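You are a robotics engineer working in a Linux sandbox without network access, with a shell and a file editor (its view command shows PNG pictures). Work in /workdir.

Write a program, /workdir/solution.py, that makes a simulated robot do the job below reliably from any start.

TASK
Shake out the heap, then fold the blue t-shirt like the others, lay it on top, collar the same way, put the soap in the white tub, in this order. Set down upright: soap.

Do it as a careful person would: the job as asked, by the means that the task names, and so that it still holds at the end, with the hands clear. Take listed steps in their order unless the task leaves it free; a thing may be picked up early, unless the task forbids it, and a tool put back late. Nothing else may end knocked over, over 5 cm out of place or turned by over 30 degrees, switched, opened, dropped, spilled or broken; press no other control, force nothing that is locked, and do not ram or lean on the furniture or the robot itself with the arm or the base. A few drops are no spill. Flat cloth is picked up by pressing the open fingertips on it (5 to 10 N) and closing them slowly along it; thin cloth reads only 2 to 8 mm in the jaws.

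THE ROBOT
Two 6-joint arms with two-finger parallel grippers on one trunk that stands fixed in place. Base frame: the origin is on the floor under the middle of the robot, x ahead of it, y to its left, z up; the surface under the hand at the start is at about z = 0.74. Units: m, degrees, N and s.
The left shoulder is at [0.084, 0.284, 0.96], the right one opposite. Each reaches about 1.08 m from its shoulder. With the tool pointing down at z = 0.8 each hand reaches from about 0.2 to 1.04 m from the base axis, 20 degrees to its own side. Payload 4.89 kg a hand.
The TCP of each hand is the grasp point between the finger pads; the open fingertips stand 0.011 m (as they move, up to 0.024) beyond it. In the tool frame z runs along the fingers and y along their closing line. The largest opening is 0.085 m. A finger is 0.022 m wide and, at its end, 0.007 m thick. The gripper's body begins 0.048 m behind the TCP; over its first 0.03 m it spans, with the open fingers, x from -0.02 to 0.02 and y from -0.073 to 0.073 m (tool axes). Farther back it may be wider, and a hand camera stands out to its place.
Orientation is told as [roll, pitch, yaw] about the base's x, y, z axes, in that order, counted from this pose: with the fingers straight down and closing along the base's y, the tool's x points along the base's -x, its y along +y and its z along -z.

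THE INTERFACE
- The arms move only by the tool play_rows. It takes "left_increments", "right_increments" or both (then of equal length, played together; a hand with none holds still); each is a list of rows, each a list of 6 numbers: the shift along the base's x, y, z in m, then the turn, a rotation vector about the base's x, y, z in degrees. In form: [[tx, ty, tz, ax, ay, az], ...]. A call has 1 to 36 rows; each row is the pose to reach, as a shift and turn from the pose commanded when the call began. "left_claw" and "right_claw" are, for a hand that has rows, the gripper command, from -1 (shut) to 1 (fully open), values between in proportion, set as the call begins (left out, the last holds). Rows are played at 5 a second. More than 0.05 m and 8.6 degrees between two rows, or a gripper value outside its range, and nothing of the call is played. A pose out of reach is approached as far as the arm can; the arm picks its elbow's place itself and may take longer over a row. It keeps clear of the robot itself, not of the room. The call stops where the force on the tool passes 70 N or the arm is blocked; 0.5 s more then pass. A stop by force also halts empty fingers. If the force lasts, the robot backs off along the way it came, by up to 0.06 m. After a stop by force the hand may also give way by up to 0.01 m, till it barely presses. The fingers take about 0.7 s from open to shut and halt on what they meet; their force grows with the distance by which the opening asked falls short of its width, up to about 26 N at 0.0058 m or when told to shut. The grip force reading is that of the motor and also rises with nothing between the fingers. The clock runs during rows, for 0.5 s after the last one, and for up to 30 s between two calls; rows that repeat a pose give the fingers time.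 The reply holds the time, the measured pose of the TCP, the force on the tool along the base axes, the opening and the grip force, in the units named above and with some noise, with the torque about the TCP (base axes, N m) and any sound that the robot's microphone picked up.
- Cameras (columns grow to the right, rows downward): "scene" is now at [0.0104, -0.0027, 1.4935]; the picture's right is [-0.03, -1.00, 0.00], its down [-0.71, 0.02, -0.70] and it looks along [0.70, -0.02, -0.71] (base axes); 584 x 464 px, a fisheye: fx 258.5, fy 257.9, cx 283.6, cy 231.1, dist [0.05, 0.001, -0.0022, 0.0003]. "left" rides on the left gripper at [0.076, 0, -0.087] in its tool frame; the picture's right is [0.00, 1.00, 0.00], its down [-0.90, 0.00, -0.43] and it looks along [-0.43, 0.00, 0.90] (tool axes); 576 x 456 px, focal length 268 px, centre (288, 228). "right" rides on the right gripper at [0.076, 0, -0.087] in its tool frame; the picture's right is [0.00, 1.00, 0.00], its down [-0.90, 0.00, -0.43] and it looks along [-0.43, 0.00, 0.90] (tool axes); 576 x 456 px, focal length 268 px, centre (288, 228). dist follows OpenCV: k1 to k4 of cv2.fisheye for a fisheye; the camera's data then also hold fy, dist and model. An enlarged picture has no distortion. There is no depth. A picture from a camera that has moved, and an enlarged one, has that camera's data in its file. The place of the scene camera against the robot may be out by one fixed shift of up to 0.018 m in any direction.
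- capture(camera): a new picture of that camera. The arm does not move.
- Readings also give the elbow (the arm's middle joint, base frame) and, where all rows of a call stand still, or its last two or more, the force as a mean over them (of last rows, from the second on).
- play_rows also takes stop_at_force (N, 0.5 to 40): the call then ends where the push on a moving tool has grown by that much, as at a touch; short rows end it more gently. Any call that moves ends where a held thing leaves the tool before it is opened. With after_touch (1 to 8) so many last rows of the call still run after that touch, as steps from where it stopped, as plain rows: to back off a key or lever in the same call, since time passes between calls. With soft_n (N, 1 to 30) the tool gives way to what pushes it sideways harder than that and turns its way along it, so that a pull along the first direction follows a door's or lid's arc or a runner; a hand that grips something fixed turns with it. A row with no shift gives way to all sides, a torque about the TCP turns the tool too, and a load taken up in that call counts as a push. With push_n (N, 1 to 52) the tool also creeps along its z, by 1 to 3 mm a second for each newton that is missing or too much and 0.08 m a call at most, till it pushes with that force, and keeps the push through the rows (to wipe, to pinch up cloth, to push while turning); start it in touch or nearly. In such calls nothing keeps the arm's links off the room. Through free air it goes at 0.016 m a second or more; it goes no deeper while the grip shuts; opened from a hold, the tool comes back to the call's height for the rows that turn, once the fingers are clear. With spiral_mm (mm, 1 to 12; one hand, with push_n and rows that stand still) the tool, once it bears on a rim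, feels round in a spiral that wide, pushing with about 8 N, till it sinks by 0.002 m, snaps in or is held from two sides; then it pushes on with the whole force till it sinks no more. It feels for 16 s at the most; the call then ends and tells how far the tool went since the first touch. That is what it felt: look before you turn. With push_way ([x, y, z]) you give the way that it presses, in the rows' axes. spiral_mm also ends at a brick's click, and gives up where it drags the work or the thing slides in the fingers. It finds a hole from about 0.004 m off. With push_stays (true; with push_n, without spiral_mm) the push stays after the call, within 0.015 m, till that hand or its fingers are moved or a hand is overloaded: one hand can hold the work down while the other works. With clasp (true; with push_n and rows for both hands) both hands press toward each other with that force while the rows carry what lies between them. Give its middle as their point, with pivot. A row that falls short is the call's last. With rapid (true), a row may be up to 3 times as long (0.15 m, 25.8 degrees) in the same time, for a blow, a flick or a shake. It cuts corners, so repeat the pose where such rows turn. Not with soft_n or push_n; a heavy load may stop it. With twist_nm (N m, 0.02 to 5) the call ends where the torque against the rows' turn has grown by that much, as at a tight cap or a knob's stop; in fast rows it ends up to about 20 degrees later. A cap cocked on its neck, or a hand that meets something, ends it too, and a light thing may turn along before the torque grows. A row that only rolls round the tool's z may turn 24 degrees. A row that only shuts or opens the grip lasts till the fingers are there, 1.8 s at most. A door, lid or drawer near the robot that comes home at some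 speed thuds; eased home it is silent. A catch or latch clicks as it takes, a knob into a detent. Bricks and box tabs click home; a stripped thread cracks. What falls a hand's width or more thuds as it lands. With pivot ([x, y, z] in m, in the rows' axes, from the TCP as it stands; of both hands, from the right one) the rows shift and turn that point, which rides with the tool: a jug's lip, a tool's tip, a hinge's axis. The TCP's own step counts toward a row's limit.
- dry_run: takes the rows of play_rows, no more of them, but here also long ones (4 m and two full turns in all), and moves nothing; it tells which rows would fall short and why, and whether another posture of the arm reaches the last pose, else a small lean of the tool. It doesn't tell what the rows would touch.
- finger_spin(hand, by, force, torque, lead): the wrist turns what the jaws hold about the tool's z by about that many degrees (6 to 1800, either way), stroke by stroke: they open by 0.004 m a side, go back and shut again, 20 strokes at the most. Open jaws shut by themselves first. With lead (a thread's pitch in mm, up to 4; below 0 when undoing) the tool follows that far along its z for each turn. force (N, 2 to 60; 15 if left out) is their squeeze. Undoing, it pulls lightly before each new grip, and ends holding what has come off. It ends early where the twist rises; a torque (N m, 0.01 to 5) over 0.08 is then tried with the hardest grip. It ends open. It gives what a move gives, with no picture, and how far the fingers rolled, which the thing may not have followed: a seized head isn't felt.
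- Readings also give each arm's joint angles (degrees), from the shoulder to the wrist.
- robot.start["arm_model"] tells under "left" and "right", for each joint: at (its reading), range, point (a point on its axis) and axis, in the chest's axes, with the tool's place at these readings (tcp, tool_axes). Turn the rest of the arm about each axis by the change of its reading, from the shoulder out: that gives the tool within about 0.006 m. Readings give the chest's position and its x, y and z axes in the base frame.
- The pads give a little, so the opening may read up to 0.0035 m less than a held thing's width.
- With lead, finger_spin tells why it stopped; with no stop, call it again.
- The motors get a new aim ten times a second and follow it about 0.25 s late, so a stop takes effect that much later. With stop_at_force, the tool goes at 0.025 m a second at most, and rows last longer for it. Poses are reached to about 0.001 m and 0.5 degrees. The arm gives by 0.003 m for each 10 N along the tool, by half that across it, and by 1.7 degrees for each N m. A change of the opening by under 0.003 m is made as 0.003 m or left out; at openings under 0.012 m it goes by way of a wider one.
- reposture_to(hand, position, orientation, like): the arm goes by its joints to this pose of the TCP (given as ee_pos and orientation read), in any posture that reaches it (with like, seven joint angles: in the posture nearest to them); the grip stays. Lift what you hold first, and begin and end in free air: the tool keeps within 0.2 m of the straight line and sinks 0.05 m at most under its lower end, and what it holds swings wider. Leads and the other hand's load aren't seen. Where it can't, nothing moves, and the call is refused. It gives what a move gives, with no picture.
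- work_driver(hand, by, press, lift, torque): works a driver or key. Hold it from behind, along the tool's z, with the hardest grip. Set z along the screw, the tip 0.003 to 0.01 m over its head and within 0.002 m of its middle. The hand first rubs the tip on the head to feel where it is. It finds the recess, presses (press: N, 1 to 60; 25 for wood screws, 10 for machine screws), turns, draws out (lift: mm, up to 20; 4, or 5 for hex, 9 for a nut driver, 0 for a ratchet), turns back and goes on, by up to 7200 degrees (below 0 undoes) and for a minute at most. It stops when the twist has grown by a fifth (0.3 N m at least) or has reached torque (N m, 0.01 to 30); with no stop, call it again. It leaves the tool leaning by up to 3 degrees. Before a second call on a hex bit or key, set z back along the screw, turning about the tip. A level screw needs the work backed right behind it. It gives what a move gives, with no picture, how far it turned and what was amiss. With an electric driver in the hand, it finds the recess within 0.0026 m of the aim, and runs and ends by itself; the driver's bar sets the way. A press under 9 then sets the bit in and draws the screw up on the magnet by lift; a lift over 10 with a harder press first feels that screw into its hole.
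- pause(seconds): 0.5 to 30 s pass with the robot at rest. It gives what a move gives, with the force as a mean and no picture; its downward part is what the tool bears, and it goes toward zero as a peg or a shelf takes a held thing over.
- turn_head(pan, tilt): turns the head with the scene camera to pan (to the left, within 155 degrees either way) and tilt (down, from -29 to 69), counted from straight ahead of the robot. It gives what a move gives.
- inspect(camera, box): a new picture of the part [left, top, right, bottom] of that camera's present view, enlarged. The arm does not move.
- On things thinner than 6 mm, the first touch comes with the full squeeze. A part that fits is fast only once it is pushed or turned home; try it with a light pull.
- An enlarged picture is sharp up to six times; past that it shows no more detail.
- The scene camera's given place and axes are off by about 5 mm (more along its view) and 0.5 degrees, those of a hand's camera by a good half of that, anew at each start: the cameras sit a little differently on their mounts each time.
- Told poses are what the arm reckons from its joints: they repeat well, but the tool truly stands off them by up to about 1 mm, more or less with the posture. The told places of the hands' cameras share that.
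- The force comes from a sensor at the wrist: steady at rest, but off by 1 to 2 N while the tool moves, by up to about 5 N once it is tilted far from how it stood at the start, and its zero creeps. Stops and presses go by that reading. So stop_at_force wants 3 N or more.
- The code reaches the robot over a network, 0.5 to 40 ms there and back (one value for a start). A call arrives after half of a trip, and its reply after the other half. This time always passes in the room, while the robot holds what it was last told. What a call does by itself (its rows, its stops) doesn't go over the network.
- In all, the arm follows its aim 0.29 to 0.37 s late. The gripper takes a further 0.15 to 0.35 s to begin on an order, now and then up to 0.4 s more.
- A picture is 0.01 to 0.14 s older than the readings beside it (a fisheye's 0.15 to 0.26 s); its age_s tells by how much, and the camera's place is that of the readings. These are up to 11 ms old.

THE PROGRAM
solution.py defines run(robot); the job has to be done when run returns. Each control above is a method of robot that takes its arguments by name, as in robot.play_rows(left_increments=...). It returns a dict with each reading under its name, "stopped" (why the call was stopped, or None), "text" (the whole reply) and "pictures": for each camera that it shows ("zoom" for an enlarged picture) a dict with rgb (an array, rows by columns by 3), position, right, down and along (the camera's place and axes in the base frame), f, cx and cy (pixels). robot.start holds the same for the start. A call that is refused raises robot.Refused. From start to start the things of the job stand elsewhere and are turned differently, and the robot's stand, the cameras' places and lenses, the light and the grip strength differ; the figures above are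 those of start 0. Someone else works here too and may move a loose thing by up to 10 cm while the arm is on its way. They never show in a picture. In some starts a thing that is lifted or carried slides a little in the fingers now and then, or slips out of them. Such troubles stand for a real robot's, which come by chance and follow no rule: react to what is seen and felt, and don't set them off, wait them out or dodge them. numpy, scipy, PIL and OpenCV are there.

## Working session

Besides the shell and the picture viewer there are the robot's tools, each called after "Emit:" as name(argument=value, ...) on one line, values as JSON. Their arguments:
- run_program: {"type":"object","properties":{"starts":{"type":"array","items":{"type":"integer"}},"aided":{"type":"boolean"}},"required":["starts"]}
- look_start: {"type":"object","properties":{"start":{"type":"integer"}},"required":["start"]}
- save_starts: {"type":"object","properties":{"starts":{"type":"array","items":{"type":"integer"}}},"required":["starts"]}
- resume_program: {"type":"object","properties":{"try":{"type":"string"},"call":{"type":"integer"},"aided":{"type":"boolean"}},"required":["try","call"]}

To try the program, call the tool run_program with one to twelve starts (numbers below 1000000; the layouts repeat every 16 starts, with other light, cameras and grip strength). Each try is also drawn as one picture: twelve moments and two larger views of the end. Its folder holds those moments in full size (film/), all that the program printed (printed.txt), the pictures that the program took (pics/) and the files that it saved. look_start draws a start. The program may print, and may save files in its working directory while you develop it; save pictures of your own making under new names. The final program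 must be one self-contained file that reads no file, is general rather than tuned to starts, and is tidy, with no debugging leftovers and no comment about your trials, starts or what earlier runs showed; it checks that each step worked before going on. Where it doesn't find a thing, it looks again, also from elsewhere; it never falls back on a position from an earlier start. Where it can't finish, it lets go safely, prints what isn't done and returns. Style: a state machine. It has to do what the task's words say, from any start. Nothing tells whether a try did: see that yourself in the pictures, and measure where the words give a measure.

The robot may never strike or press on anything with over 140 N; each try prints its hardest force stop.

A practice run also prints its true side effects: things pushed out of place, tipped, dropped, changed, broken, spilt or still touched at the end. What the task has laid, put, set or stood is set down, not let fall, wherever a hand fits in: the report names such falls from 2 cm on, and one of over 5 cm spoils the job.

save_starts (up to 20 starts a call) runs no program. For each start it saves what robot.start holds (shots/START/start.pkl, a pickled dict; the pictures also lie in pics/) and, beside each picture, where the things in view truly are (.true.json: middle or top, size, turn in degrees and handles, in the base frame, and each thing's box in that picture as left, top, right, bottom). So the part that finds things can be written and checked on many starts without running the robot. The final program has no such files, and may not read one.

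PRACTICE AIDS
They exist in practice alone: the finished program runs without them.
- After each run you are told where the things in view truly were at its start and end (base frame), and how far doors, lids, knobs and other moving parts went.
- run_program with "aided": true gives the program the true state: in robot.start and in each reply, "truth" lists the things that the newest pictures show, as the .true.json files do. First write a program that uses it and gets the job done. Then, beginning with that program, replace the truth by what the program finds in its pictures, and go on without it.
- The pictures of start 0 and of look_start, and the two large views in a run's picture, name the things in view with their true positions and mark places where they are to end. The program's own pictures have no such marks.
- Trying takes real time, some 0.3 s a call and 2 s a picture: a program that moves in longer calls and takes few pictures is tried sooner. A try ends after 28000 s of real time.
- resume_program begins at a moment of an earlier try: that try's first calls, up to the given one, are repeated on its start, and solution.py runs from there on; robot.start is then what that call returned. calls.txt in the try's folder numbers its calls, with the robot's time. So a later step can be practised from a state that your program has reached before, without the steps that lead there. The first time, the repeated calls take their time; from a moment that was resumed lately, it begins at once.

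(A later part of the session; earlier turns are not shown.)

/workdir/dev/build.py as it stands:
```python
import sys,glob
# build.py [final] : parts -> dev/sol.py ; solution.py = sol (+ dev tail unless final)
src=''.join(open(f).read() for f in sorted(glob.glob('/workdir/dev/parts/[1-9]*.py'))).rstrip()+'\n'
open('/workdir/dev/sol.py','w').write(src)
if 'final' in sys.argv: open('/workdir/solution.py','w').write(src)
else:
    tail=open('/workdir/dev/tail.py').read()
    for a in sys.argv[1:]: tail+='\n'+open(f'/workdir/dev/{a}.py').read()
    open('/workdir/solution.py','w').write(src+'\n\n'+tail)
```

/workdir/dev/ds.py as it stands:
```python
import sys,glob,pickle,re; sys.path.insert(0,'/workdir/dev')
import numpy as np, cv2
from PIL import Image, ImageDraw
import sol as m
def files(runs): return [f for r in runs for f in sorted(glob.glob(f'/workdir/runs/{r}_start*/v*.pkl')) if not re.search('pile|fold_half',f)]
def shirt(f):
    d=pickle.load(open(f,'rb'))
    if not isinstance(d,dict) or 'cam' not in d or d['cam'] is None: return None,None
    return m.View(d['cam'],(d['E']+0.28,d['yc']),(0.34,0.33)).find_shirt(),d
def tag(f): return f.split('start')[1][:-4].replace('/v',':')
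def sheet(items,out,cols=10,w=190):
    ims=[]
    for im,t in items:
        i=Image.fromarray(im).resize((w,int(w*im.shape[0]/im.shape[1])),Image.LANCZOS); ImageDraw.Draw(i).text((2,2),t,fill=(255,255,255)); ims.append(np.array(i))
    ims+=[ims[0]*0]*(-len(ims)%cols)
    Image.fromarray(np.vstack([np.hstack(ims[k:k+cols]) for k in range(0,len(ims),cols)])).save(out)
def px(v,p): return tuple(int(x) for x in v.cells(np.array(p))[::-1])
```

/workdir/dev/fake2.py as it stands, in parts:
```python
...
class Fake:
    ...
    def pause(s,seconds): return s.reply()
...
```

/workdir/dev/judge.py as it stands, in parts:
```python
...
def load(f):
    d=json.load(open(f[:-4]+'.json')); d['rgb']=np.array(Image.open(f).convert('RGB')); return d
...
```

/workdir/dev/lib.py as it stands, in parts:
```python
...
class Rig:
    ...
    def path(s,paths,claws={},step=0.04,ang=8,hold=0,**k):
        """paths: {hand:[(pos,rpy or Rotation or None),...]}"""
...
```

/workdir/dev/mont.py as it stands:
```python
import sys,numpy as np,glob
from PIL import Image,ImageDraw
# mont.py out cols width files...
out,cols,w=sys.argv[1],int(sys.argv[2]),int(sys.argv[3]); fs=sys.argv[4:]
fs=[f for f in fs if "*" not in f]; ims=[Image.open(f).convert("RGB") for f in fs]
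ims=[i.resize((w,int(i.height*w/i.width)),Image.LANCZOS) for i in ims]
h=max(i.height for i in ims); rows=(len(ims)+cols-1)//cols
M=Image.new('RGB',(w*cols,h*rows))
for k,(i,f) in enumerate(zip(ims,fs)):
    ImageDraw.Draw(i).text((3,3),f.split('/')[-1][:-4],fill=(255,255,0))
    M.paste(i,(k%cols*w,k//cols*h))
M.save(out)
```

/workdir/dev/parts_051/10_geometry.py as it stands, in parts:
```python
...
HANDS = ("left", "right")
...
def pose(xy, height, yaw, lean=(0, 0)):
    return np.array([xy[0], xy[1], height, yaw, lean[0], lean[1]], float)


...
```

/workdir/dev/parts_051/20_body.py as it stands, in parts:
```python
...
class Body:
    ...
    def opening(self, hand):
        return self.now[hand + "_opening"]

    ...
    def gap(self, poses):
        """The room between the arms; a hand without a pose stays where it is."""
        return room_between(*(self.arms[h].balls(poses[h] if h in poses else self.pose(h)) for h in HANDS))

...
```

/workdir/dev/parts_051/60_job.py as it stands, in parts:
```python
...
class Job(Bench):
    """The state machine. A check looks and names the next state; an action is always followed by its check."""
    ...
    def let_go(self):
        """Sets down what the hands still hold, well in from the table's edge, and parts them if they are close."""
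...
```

View /workdir/dev/v/b.png

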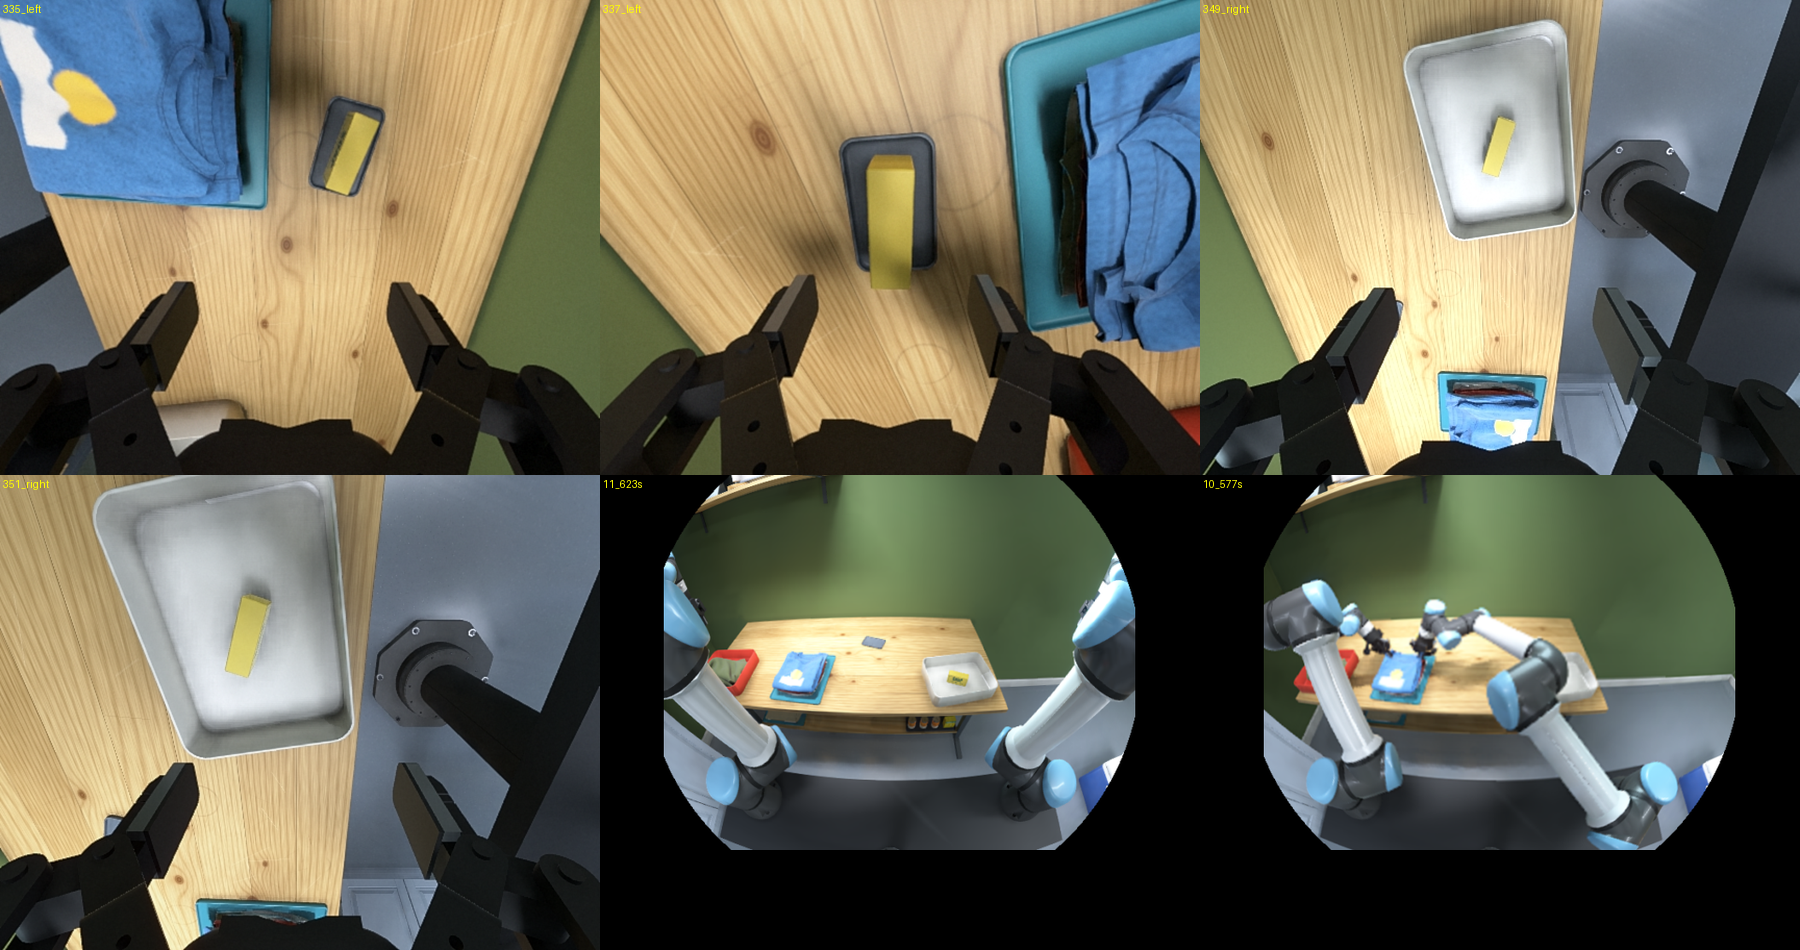

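View /workdir/dev/v/c.png

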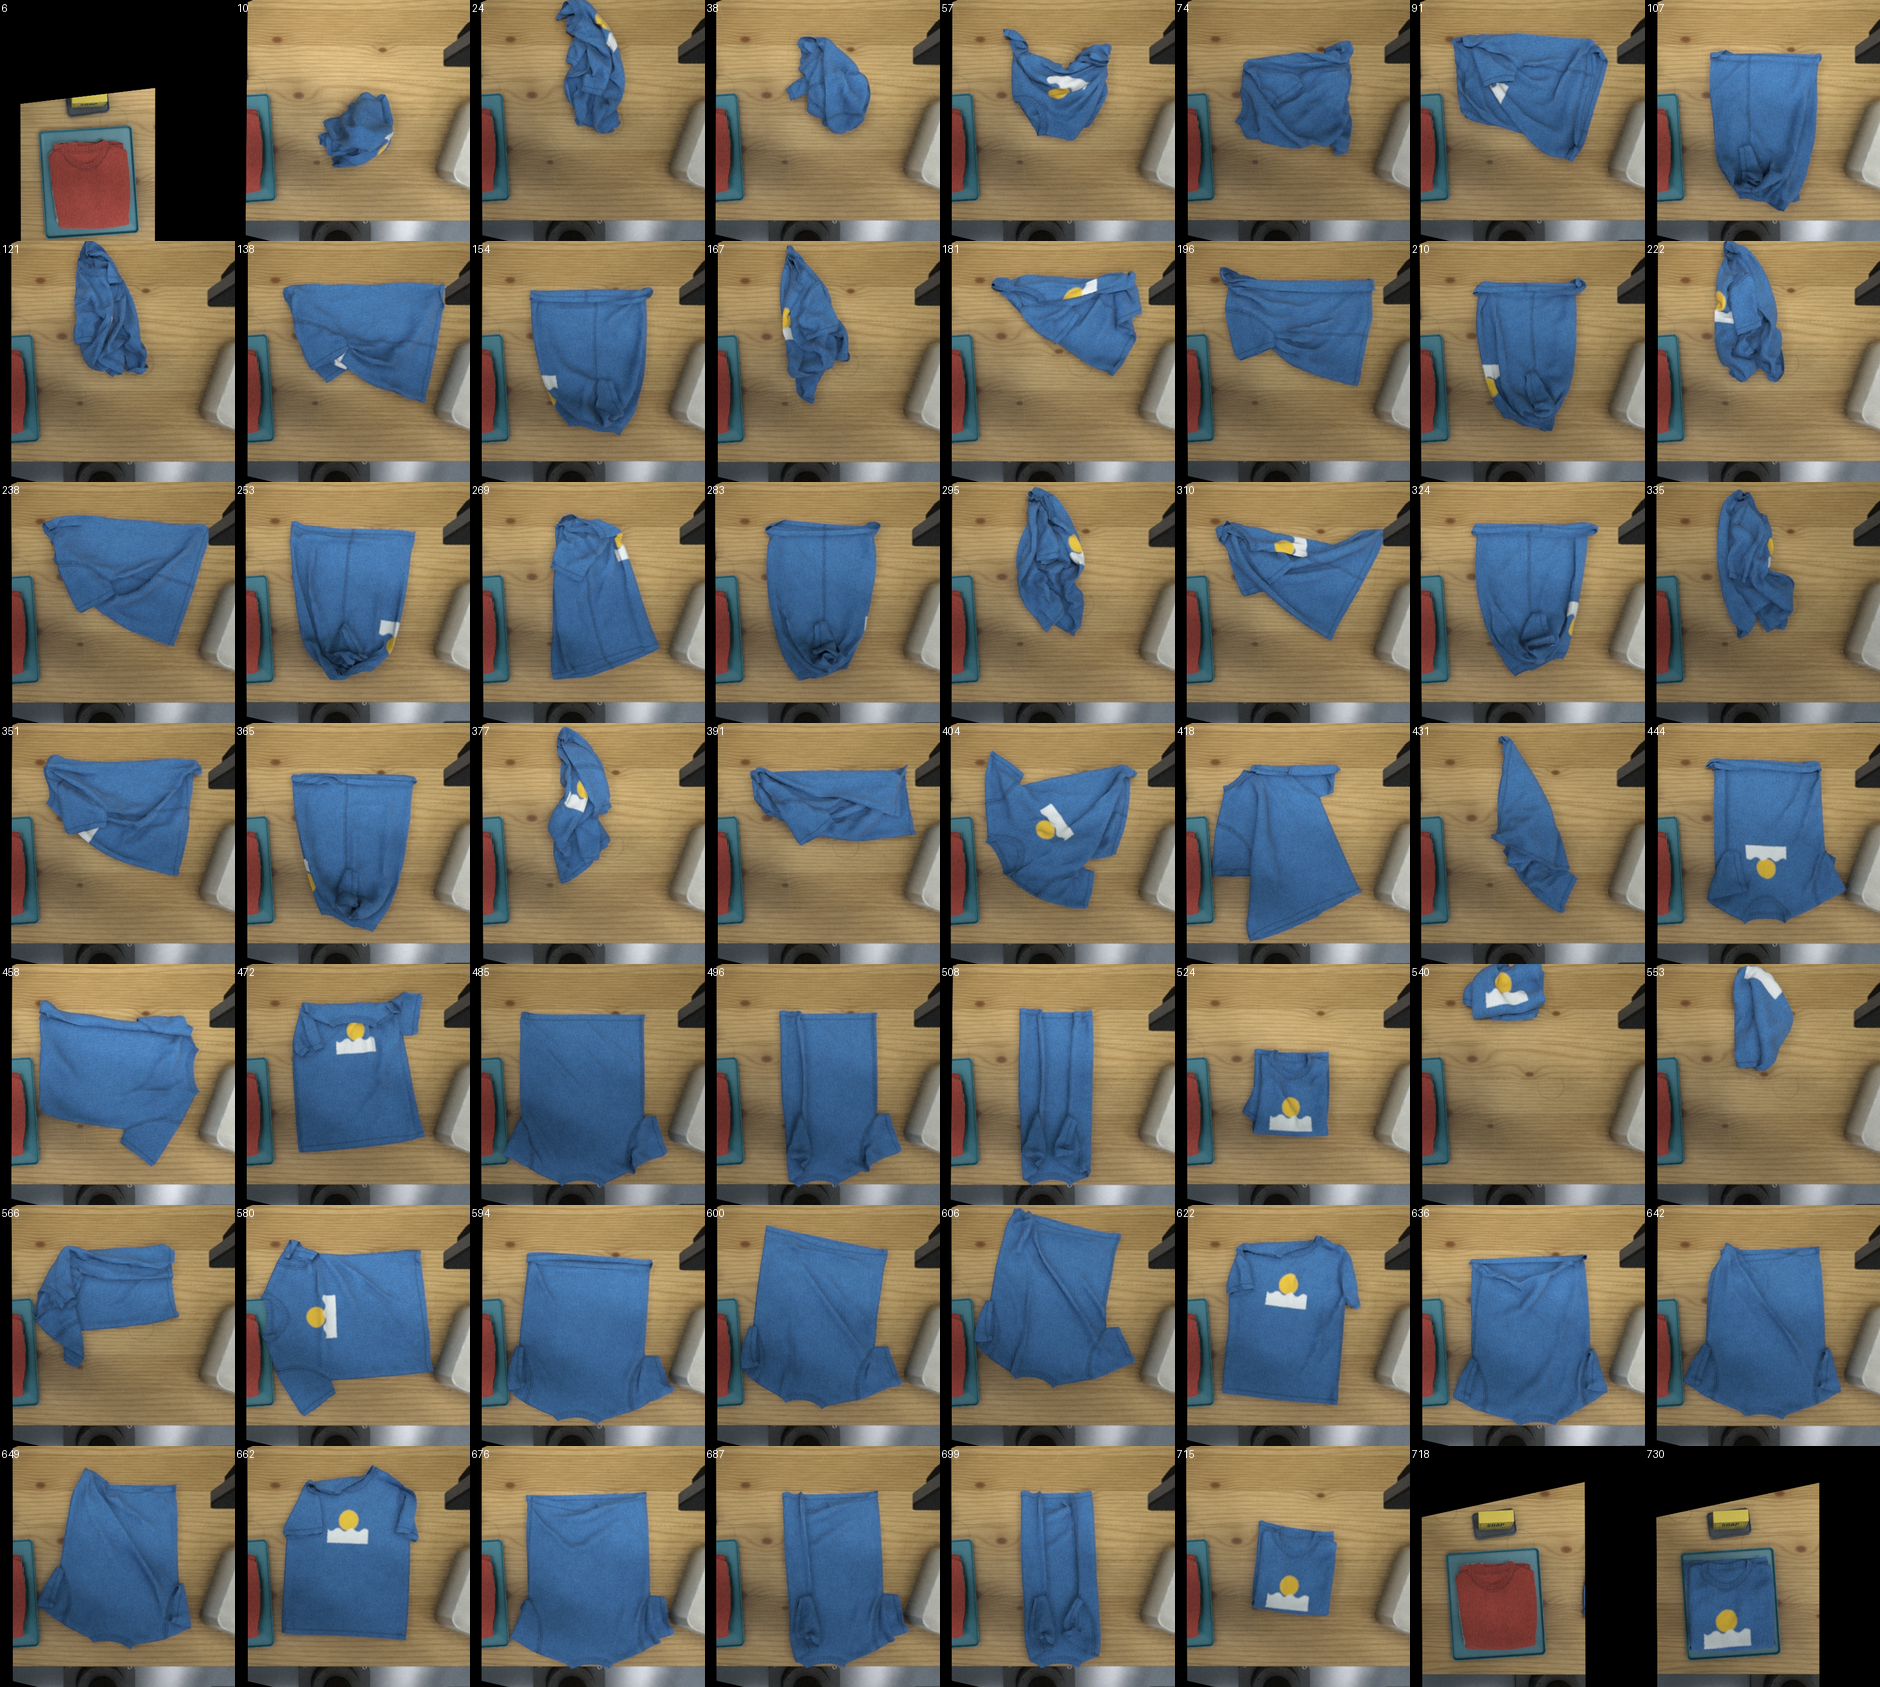

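```bash
cd /workdir/runs/051_start1025; sed -n 20,40p calls.txt | tr '\n' ';'; echo; ls film; ls; python3 - <<'EOF'
L=[l.split() for l in open('calls.txt')]
t=[float(l[1]) for l in L]
# print durations grouped between looks
cur=[]
for k in range(1,len(L)):
    if L[k][3]=='play_rows': cur.append('%.1f'%(t[k]-t[k-1]))
    elif cur: print(L[k][0],t[k],' '.join(cur)); cur=[]
EOF
```

```text
20 29.4 s capture;21 29.4 s inspect;22 34.3 s play_rows;23 36.1 s play_rows;24 41.7 s play_rows;25 43.6 s play_rows;26 45.8 s play_rows;27 47.2 s play_rows;28 48.5 s play_rows;29 51.9 s play_rows;30 51.9 s capture;31 52.0 s capture;32 52.0 s inspect;33 55.8 s play_rows;34 57.6 s play_rows;35 59.2 s play_rows;36 64.9 s play_rows;37 68.6 s play_rows;38 72.1 s play_rows;39 74.6 s play_rows;40 79.8 s play_rows;
00_0s.png
01_56s.png
02_97s.png
03_168s.png
04_272s.png
05_429s.png
06_596s.png
07_821s.png
08_982s.png
09_1115s.png
10_1305s.png
11_1421s.png
calls.txt
film
film.png
pics
printed.txt
solution.py
5 5.6 2.2
8 7.7 1.9
19 29.4 3.4 2.3 2.6 2.2 2.6 4.8 1.2 2.5
30 51.9 4.9 1.8 5.6 1.9 2.2 1.4 1.3 3.4
44 84.9 3.8 1.8 1.6 5.7 3.7 3.5 2.5 5.2 1.4 1.3 2.4
57 114.4 4.9 1.8 5.6 3.1 1.6 2.6 5.2 1.4 1.2 2.1
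71 142.8 4.2 1.8 1.6 2.6 2.7 2.6 2.4 5.4 1.4 1.2 2.4
84 172.5 4.7 1.8 5.7 3.1 1.7 2.5 5.2 1.4 1.3 2.2
95 198.2 4.1 2.2 5.6 2.3 2.5 4.8 1.5 2.6
110 232.9 4.0 1.8 1.6 1.6 5.7 4.1 2.5 3.3 5.3 1.3 1.2 2.2
124 259.6 4.7 1.9 1.6 1.4 3.2 1.3 2.5 5.3 1.3 1.2 2.2
135 286.3 4.1 2.2 5.6 2.2 2.6 4.9 1.5 3.5
148 318.2 5.0 1.8 5.6 4.1 1.9 3.3 5.2 1.4 1.3 2.2
161 346.8 3.8 1.8 5.7 3.0 1.6 2.5 5.4 1.2 1.2 2.3
174 371.8 4.4 1.8 1.8 3.0 1.5 2.5 5.3 1.3 1.2 2.2
185 397.8 4.2 2.2 5.6 2.3 2.5 4.8 1.4 2.9
199 429.0 4.4 1.8 1.6 3.0 4.1 2.6 3.3 5.6 1.3 1.2 2.2
213 455.7 4.4 1.8 1.6 1.5 3.2 1.2 2.4 5.4 1.4 1.2 2.5
228 484.0 3.8 1.8 1.7 1.6 2.4 2.6 1.5 2.6 5.3 1.4 1.2 2.3
241 512.3 3.6 1.8 5.6 2.6 1.9 2.4 5.4 1.4 1.3 2.2
252 536.0 4.2 2.3 2.4 2.2 2.7 5.7 1.6 2.5
266 569.2 4.5 1.8 1.6 5.6 4.3 2.5 2.4 5.4 1.5 1.2 2.4
279 598.7 4.7 1.8 5.6 3.1 1.4 2.5 5.4 1.5 1.2 2.2
290 625.6 3.7 2.2 5.6 2.2 2.6 5.7 2.2 2.6
305 658.9 4.3 1.8 1.6 1.7 2.8 4.1 2.0 3.3 5.2 1.5 2.0 2.9
318 687.6 4.7 1.8 2.2 3.9 2.5 2.4 6.1 1.4 1.4 2.2
329 710.2 4.2 2.2 2.2 2.2 2.6 4.8 1.5 2.8
342 741.8 4.0 1.8 5.7 4.1 3.5 2.5 5.3 1.3 1.2 2.2
355 768.6 3.7 1.9 2.6 3.0 2.6 2.4 5.4 1.5 1.2 2.4
368 798.4 3.9 1.8 5.7 2.7 1.4 2.5 6.1 2.1 1.3 2.2
380 825.0 3.6 2.2 1.6 5.7 2.2 2.6 4.8 1.4 2.4
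393 857.9 6.2 1.8 5.7 3.8 1.6 3.4 5.4 1.4 1.2 2.3
406 887.9 5.7 1.8 5.7 3.0 1.3 2.5 5.2 1.4 1.3 2.0
419 917.1 4.4 1.8 5.7 3.0 1.4 2.5 5.4 1.4 1.3 2.2
432 941.2 3.8 1.9 1.4 2.6 1.6 2.5 5.4 1.4 1.2 2.2
443 959.6 4.7 1.8 1.6 2.5 2.8 1.2 1.4 2.3
454 981.3 4.2 1.8 1.6 5.7 3.0 1.4 1.4 2.5
464 992.0 3.0 2.0 2.9 1.6
470 1001.6 4.4 1.2 1.7 2.3
474 1005.0 2.3
486 1032.0 3.8 3.2 1.6 1.6 2.4 2.3 2.5 5.7 1.4 2.5
498 1058.5 3.3 2.2 1.6 5.6 2.5 2.5 4.8 1.4 2.5
511 1087.2 4.6 1.8 2.2 4.1 1.7 3.3 5.4 1.2 1.3 3.0
524 1117.2 4.0 1.9 5.6 2.8 2.9 2.4 5.4 1.4 1.3 2.2
538 1150.2 4.6 1.8 1.6 5.7 4.1 1.8 3.3 5.3 1.2 1.2 2.3
544 1158.6 3.7 2.5 2.2
550 1167.1 3.6 2.6 2.2
565 1198.7 4.1 1.8 1.7 1.6 5.6 2.6 1.3 2.6 5.3 1.4 1.3 2.2
579 1224.2 3.8 1.8 1.7 1.4 2.6 1.5 2.4 5.3 1.4 1.2 2.3
585 1232.4 3.6 2.4 2.2
591 1241.1 3.9 2.4 2.3
604 1266.0 3.7 1.8 2.6 2.7 1.2 2.5 5.2 1.5 1.2 2.4
618 1291.5 3.5 1.8 1.7 1.6 2.6 1.6 2.5 5.2 1.4 1.2 2.3
628 1308.7 4.3 1.8 2.2 3.9 1.2 1.4 2.4
640 1332.2 3.5 1.8 1.6 1.6 5.7 3.0 1.4 2.3 2.5
650 1345.6 2.9 2.1 5.6 1.6
656 1356.9 5.2 2.2 1.6 2.3
660 1358.9 1.9
672 1383.7 3.3 2.6 1.7 2.0 3.0 4.8 0.9 1.9 1.4 3.2
675 1385.7 2.0
677 1388.6 2.9
679 1390.8 2.1
690 1417.7 1.0 2.9 1.4 3.6 4.8 4.3 2.0 1.5 1.6 3.8
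692 1419.3 1.6
```

View /workdir/runs/051_start1025/film.png

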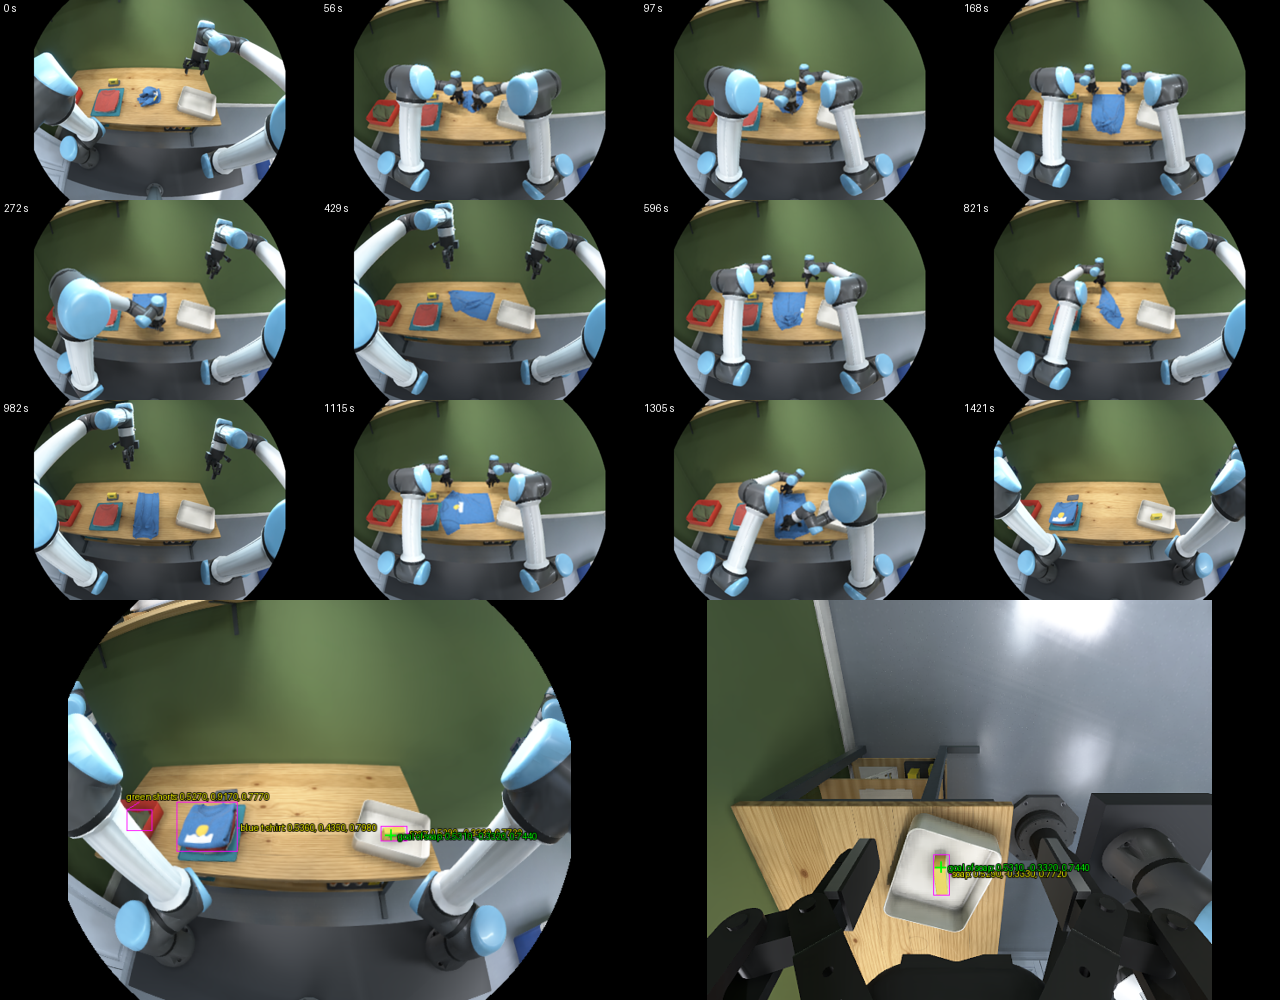

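```bash
cd /workdir/dev; cat x13.py; cat > x14.py <<'EOF'
def main(robot):
    if 'left_ee_pos' not in robot.start: robot.start.update(robot.pause(seconds=0.5))
    if 'arm_model' not in robot.start: robot.start['arm_model'] = pickle.load(open('/workdir/shots/1/start.pkl', 'rb'))['arm_model']
    job = Job(robot); job.edge, job.lane = 0.35, 0.05
    print([job.body.pose(h).round(3) for h in HANDS], [job.body.opening(h) for h in HANDS], job.body.gap({}))
    job.let_go()
    print(job.body.gap({}))
EOF
python3 - <<'EOF'
import sys; sys.path.insert(0,'/workdir/dev')
from judge import *
p=load('/workdir/runs/051_start1025/pics/023_left.png'); print(p['position'])
print(glob.glob('/workdir/shots/*')[:5])
EOF
python3 build.py x14
```

```text
def main(robot):
    if 'left_ee_pos' not in robot.start: robot.start.update(robot.pause(seconds=0.5))
    if 'arm_model' not in robot.start: robot.start['arm_model'] = pickle.load(open('/workdir/shots/0/start.pkl', 'rb'))['arm_model']
    job = Job(robot); job.MOST_ACTIONS = 4; job.MOST_TROUBLES = 3
    job.survey(); job.steps_done = 3
    spot = job.spot
    job.spot = lambda depth, aside=0.0: spot(0.42, aside)
    go(job, job.check_soap)
[0.5434, 0.2177, 1.3113]
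['/workdir/shots/3', '/workdir/shots/549', '/workdir/shots/555', '/workdir/shots/552', '/workdir/shots/541']
```

```bash
cd /workdir/dev; sed -i 's/0.35, 0.05/0.343, 0.07/; s#shots/1/#shots/0/#' x14.py; python3 build.py x14
```

```text
(no output)
```

Emit:
resume_program(try="051_start1025", call=25)

```text
start 1025: the program ran to its end; ended at 48 s after 3 calls; force stops 1, the hardest at 70 N; side effects: none; picture: runs/052_start1025/film.png
truly, at the start (base frame, m): blue t-shirt middle [0.597, 0.06, 0.775], its own corners (two of the hem, then the upper outer ends) [[0.678, 0.055, 0.742], [0.602, 0.037, 0.741], [0.58, 0.158, 0.741], [0.658, -0.013, 0.743]], the middle of its top edge [0.506, 0.113, 0.741], 17% lying open; soap middle [0.771, 0.432, 0.772], turned 93.0 degrees; wash tub top [0.531, -0.328, 0.744], turned -110.0 degrees; white tub middle [0.531, -0.328, 0.777], turned -110.0 degrees; folded red t-shirt middle [0.542, 0.426, 0.775], turned -85.0 degrees; folded white t-shirt middle [0.552, 0.432, 0.754], turned -87.0 degrees; t-shirt tray middle [0.546, 0.427, 0.746], turned -86.0 degrees; green shorts middle [0.527, 0.917, 0.777], its own corners (two of the hem, then the upper outer ends) [[0.475, 0.926, 0.745], [0.48, 0.809, 0.745], [0.588, 0.794, 0.747], [0.615, 0.944, 0.747]], the middle of its top edge [0.543, 0.839, 0.745], 18% lying open; red tub middle [0.526, 0.908, 0.777], turned -90.0 degrees
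truly, at the end (base frame, m): blue t-shirt middle [0.721, 0.052, 0.769], its own corners (two of the hem, then the upper outer ends) [[0.64, 0.023, 0.781], [0.716, 0.055, 0.806], [0.697, 0.157, 0.758], [0.712, 0.083, 0.786]], the middle of its top edge [0.83, 0.132, 0.744], 21% lying open; soap middle [0.771, 0.432, 0.772], turned 93.0 degrees; wash tub top [0.531, -0.328, 0.744], turned -110.0 degrees; small dish middle [0.771, 0.432, 0.745], turned 98.0 degrees; folded red t-shirt middle [0.542, 0.426, 0.775], turned -85.0 degrees; folded white t-shirt middle [0.552, 0.432, 0.754], turned -87.0 degrees; t-shirt tray middle [0.546, 0.427, 0.746], turned -86.0 degrees; white tub middle [0.531, -0.328, 0.777], turned -110.0 degrees
```

```bash
cd /workdir/runs; cat $(ls -d 05* | tail -1)/log.txt
```

```text
[array([ 0.817,  0.158,  0.184,  6.266,  7.1  , -3.226]), array([ 5.40e-01,  8.00e-03,  1.85e-01, -1.46e+01, -1.01e-01, -3.87e-01])] [0.0, 0.0024] 0.13416914081268957
  gap -0.012
  #1 t46 r(0.783 0.077 0.176|-13 2 1) F1,1,0 o2.4 stopped in row 9 (right hand): the force on the tool passed its limit at 70 N (the readings are from after the stop); the commanded pose is now the measured one
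  #2 t47 r(0.783 0.076 0.177|-12 3 1) F-3,-2,-3 o40.1
  gap -0.007
  #3 t48 r(0.783 -0.024 0.179|-13 2 2) F0,0,0 o40.3
0.050528590021460304
END real 119
```

```bash
cd /workdir/runs; grep -a -h "^  gap" 03[6-9]_start*/log.txt 04*_start*/log.txt | awk '{print $2}' | sort -n | uniq -c | head -40; grep -a -c "^  #" 03[6-9]_start*/log.txt 04*_start*/log.txt | awk -F: '{s+=$2} END {print s, "calls"}'; for f in 03[6-9]_start*/log.txt 04*_start*/log.txt; do grep -a -H -B3 -A1 "^  gap \(-\|0.00\|0.01\)" $f | cut -c1-190; done | head -80
```

```text
5675 calls
```

```bash
cd /workdir/runs; grep -a -H "^  gap" 0*_start*/log.txt | head -30; ls -d 036* 044* | wc -l; cat ../dev/fake2.py | head -80
```

```text
018_start1/log.txt:  gap 0.126
018_start1/log.txt:  gap 0.130
018_start1/log.txt:  gap 0.137
018_start1/log.txt:  gap 0.111
018_start1/log.txt:  gap 0.103
018_start1/log.txt:  gap 0.118
018_start1/log.txt:  gap 0.114
018_start11/log.txt:  gap 0.105
018_start11/log.txt:  gap 0.115
018_start11/log.txt:  gap 0.104
018_start11/log.txt:  gap 0.138
018_start11/log.txt:  gap 0.106
018_start11/log.txt:  gap 0.122
018_start11/log.txt:  gap 0.102
018_start11/log.txt:  gap 0.119
018_start11/log.txt:  gap 0.121
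018_start11/log.txt:  gap 0.113
018_start11/log.txt:  gap 0.108
018_start11/log.txt:  gap 0.125
018_start11/log.txt:  gap 0.117
018_start11/log.txt:  gap 0.093
018_start11/log.txt:  gap 0.106
018_start11/log.txt:  gap 0.095
018_start11/log.txt:  gap 0.117
018_start11/log.txt:  gap 0.091
018_start11/log.txt:  gap 0.106
018_start11/log.txt:  gap 0.122
018_start7/log.txt:  gap 0.122
018_start7/log.txt:  gap 0.095
018_start7/log.txt:  gap 0.095
24
"kinematic stand-in for the robot: checks row limits and reach, no physics"
import pickle, numpy as np
from scipy.spatial.transform import Rotation
HANDS=('left','right')
class Fake:
    class Refused(Exception): pass
    def __init__(s,n=4,pic=None):
        s.start=pickle.load(open(f'/workdir/shots/{n}/start.pkl','rb')); s.st={k:v for k,v in s.start.items() if k.startswith(('left_','right_','time'))}
        s.pic=pic; s.t=0
    def reply(s,**k): return dict(s.st,text='',stopped=None,time_s=s.t,**k)
    def play_rows(s,**k):
        lim=3 if k.get('rapid') else 1
        for h in HANDS:
            rows=k.get(h+'_increments')
            if not rows: continue
            assert len(rows)<=36
            p0=np.array(s.st[h+'_ee_pos']); r0=Rotation.from_euler('xyz',s.st[h+'_orientation'],degrees=True); lp,lr=p0,r0
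            for r in rows:
                p=p0+r[:3]; R=Rotation.from_rotvec(r[3:],degrees=True)*r0
                assert np.linalg.norm(p-lp)<=0.05*lim and np.degrees((R*lr.inv()).magnitude())<=8.6*lim,('row too long',h,np.linalg.norm(p-lp),np.degrees((R*lr.inv()).magnitude()))
                lp,lr=p,R
            s.st[h+'_ee_pos']=lp.round(4).tolist(); s.st[h+'_orientation']=lr.as_euler('xyz',degrees=True).round(1).tolist(); n=len(rows)
            if h+'_claw' in k: s.st[h+'_opening']=max(0.003,(k[h+'_claw']+1)/2*0.085)
        s.t+=n/5+0.5
        return s.reply()
    def pause(s,seconds): return s.reply()
    def turn_head(s,**k): return s.reply()
    def capture(s,camera): return dict(text='',pictures={camera:s.pic if s.pic and camera=='left' else s.start['pictures'][camera]})
    def inspect(s,camera,box): return dict(text='',pictures={'zoom':s.pic or s.start['pictures'][camera]})
```

```bash
cd /workdir/runs; for d in 051_start1029 050_start1020; do python3 - $d <<'EOF'
import sys
L=[l.split() for l in open(sys.argv[1]+'/calls.txt')]
t=[float(l[1]) for l in L]
print(' '.join((L[k][0]+':%.1f'%(t[k]-t[k-1]) if L[k][3]=='play_rows' else L[k][3][:3]) for k in range(len(L)-62,len(L))))
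EOF
ls $d/pics | grep png | tail -16 | tr '\n' ' '; echo; done; cd ../dev; python3 mont.py v/b.png 5 380 $(ls ../runs/051_start1029/pics/*.png | tail -10) $(ls ../runs/050_start1020/pics/*.png | tail -14)
```

```text
cap cap ins 132:1.9 cap ins 135:3.0 136:2.7 137:3.2 138:3.1 139:5.1 140:0.8 141:2.5 142:1.4 143:3.5 cap ins 146:2.2 cap 148:2.6 cap 150:3.6 cap 152:1.1 153:2.9 154:1.4 155:3.5 156:1.7 157:2.1 158:1.2 159:1.7 160:3.7 cap 162:2.7 cap 164:3.2 cap 166:1.2 167:2.8 168:1.9 169:1.5 170:1.6 171:3.1 cap 173:2.7 cap 175:3.2 cap 177:1.2 178:2.9 179:1.4 180:1.9 181:4.2 182:4.3 183:1.8 184:1.2 185:1.7 186:2.6 cap 188:1.7 cap 190:1.9
158_zoom.png 160_left.png 161_zoom.png 173_left.png 174_zoom.png 176_right.png 178_left.png 181_left.png 192_right.png 194_left.png 196_right.png 204_right.png 206_left.png 208_right.png 220_right.png 222_right.png 
169:3.4 cap ins 172:2.0 cap 174:2.3 cap 176:3.6 cap 178:1.1 179:2.9 180:1.6 181:3.1 182:1.8 183:2.2 184:1.3 185:1.6 186:4.0 cap 188:2.5 cap 190:3.4 cap 192:1.1 193:2.9 194:1.6 195:1.5 196:1.6 197:3.3 cap 199:2.5 cap 201:3.8 cap 203:1.1 204:2.8 205:1.7 206:2.4 207:0.9 208:2.0 209:1.4 210:1.7 211:3.6 cap 213:2.8 cap 215:3.3 cap 217:1.1 218:2.8 219:1.5 220:1.6 221:3.1 222:4.3 223:1.6 224:1.3 225:1.6 226:2.3 cap 228:1.8 cap 230:2.2
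201_left.png 202_zoom.png 204_right.png 206_left.png 208_left.png 219_right.png 221_left.png 224_right.png 231_right.png 233_left.png 235_left.png 246_right.png 248_left.png 251_right.png 262_right.png 265_right.png 
```

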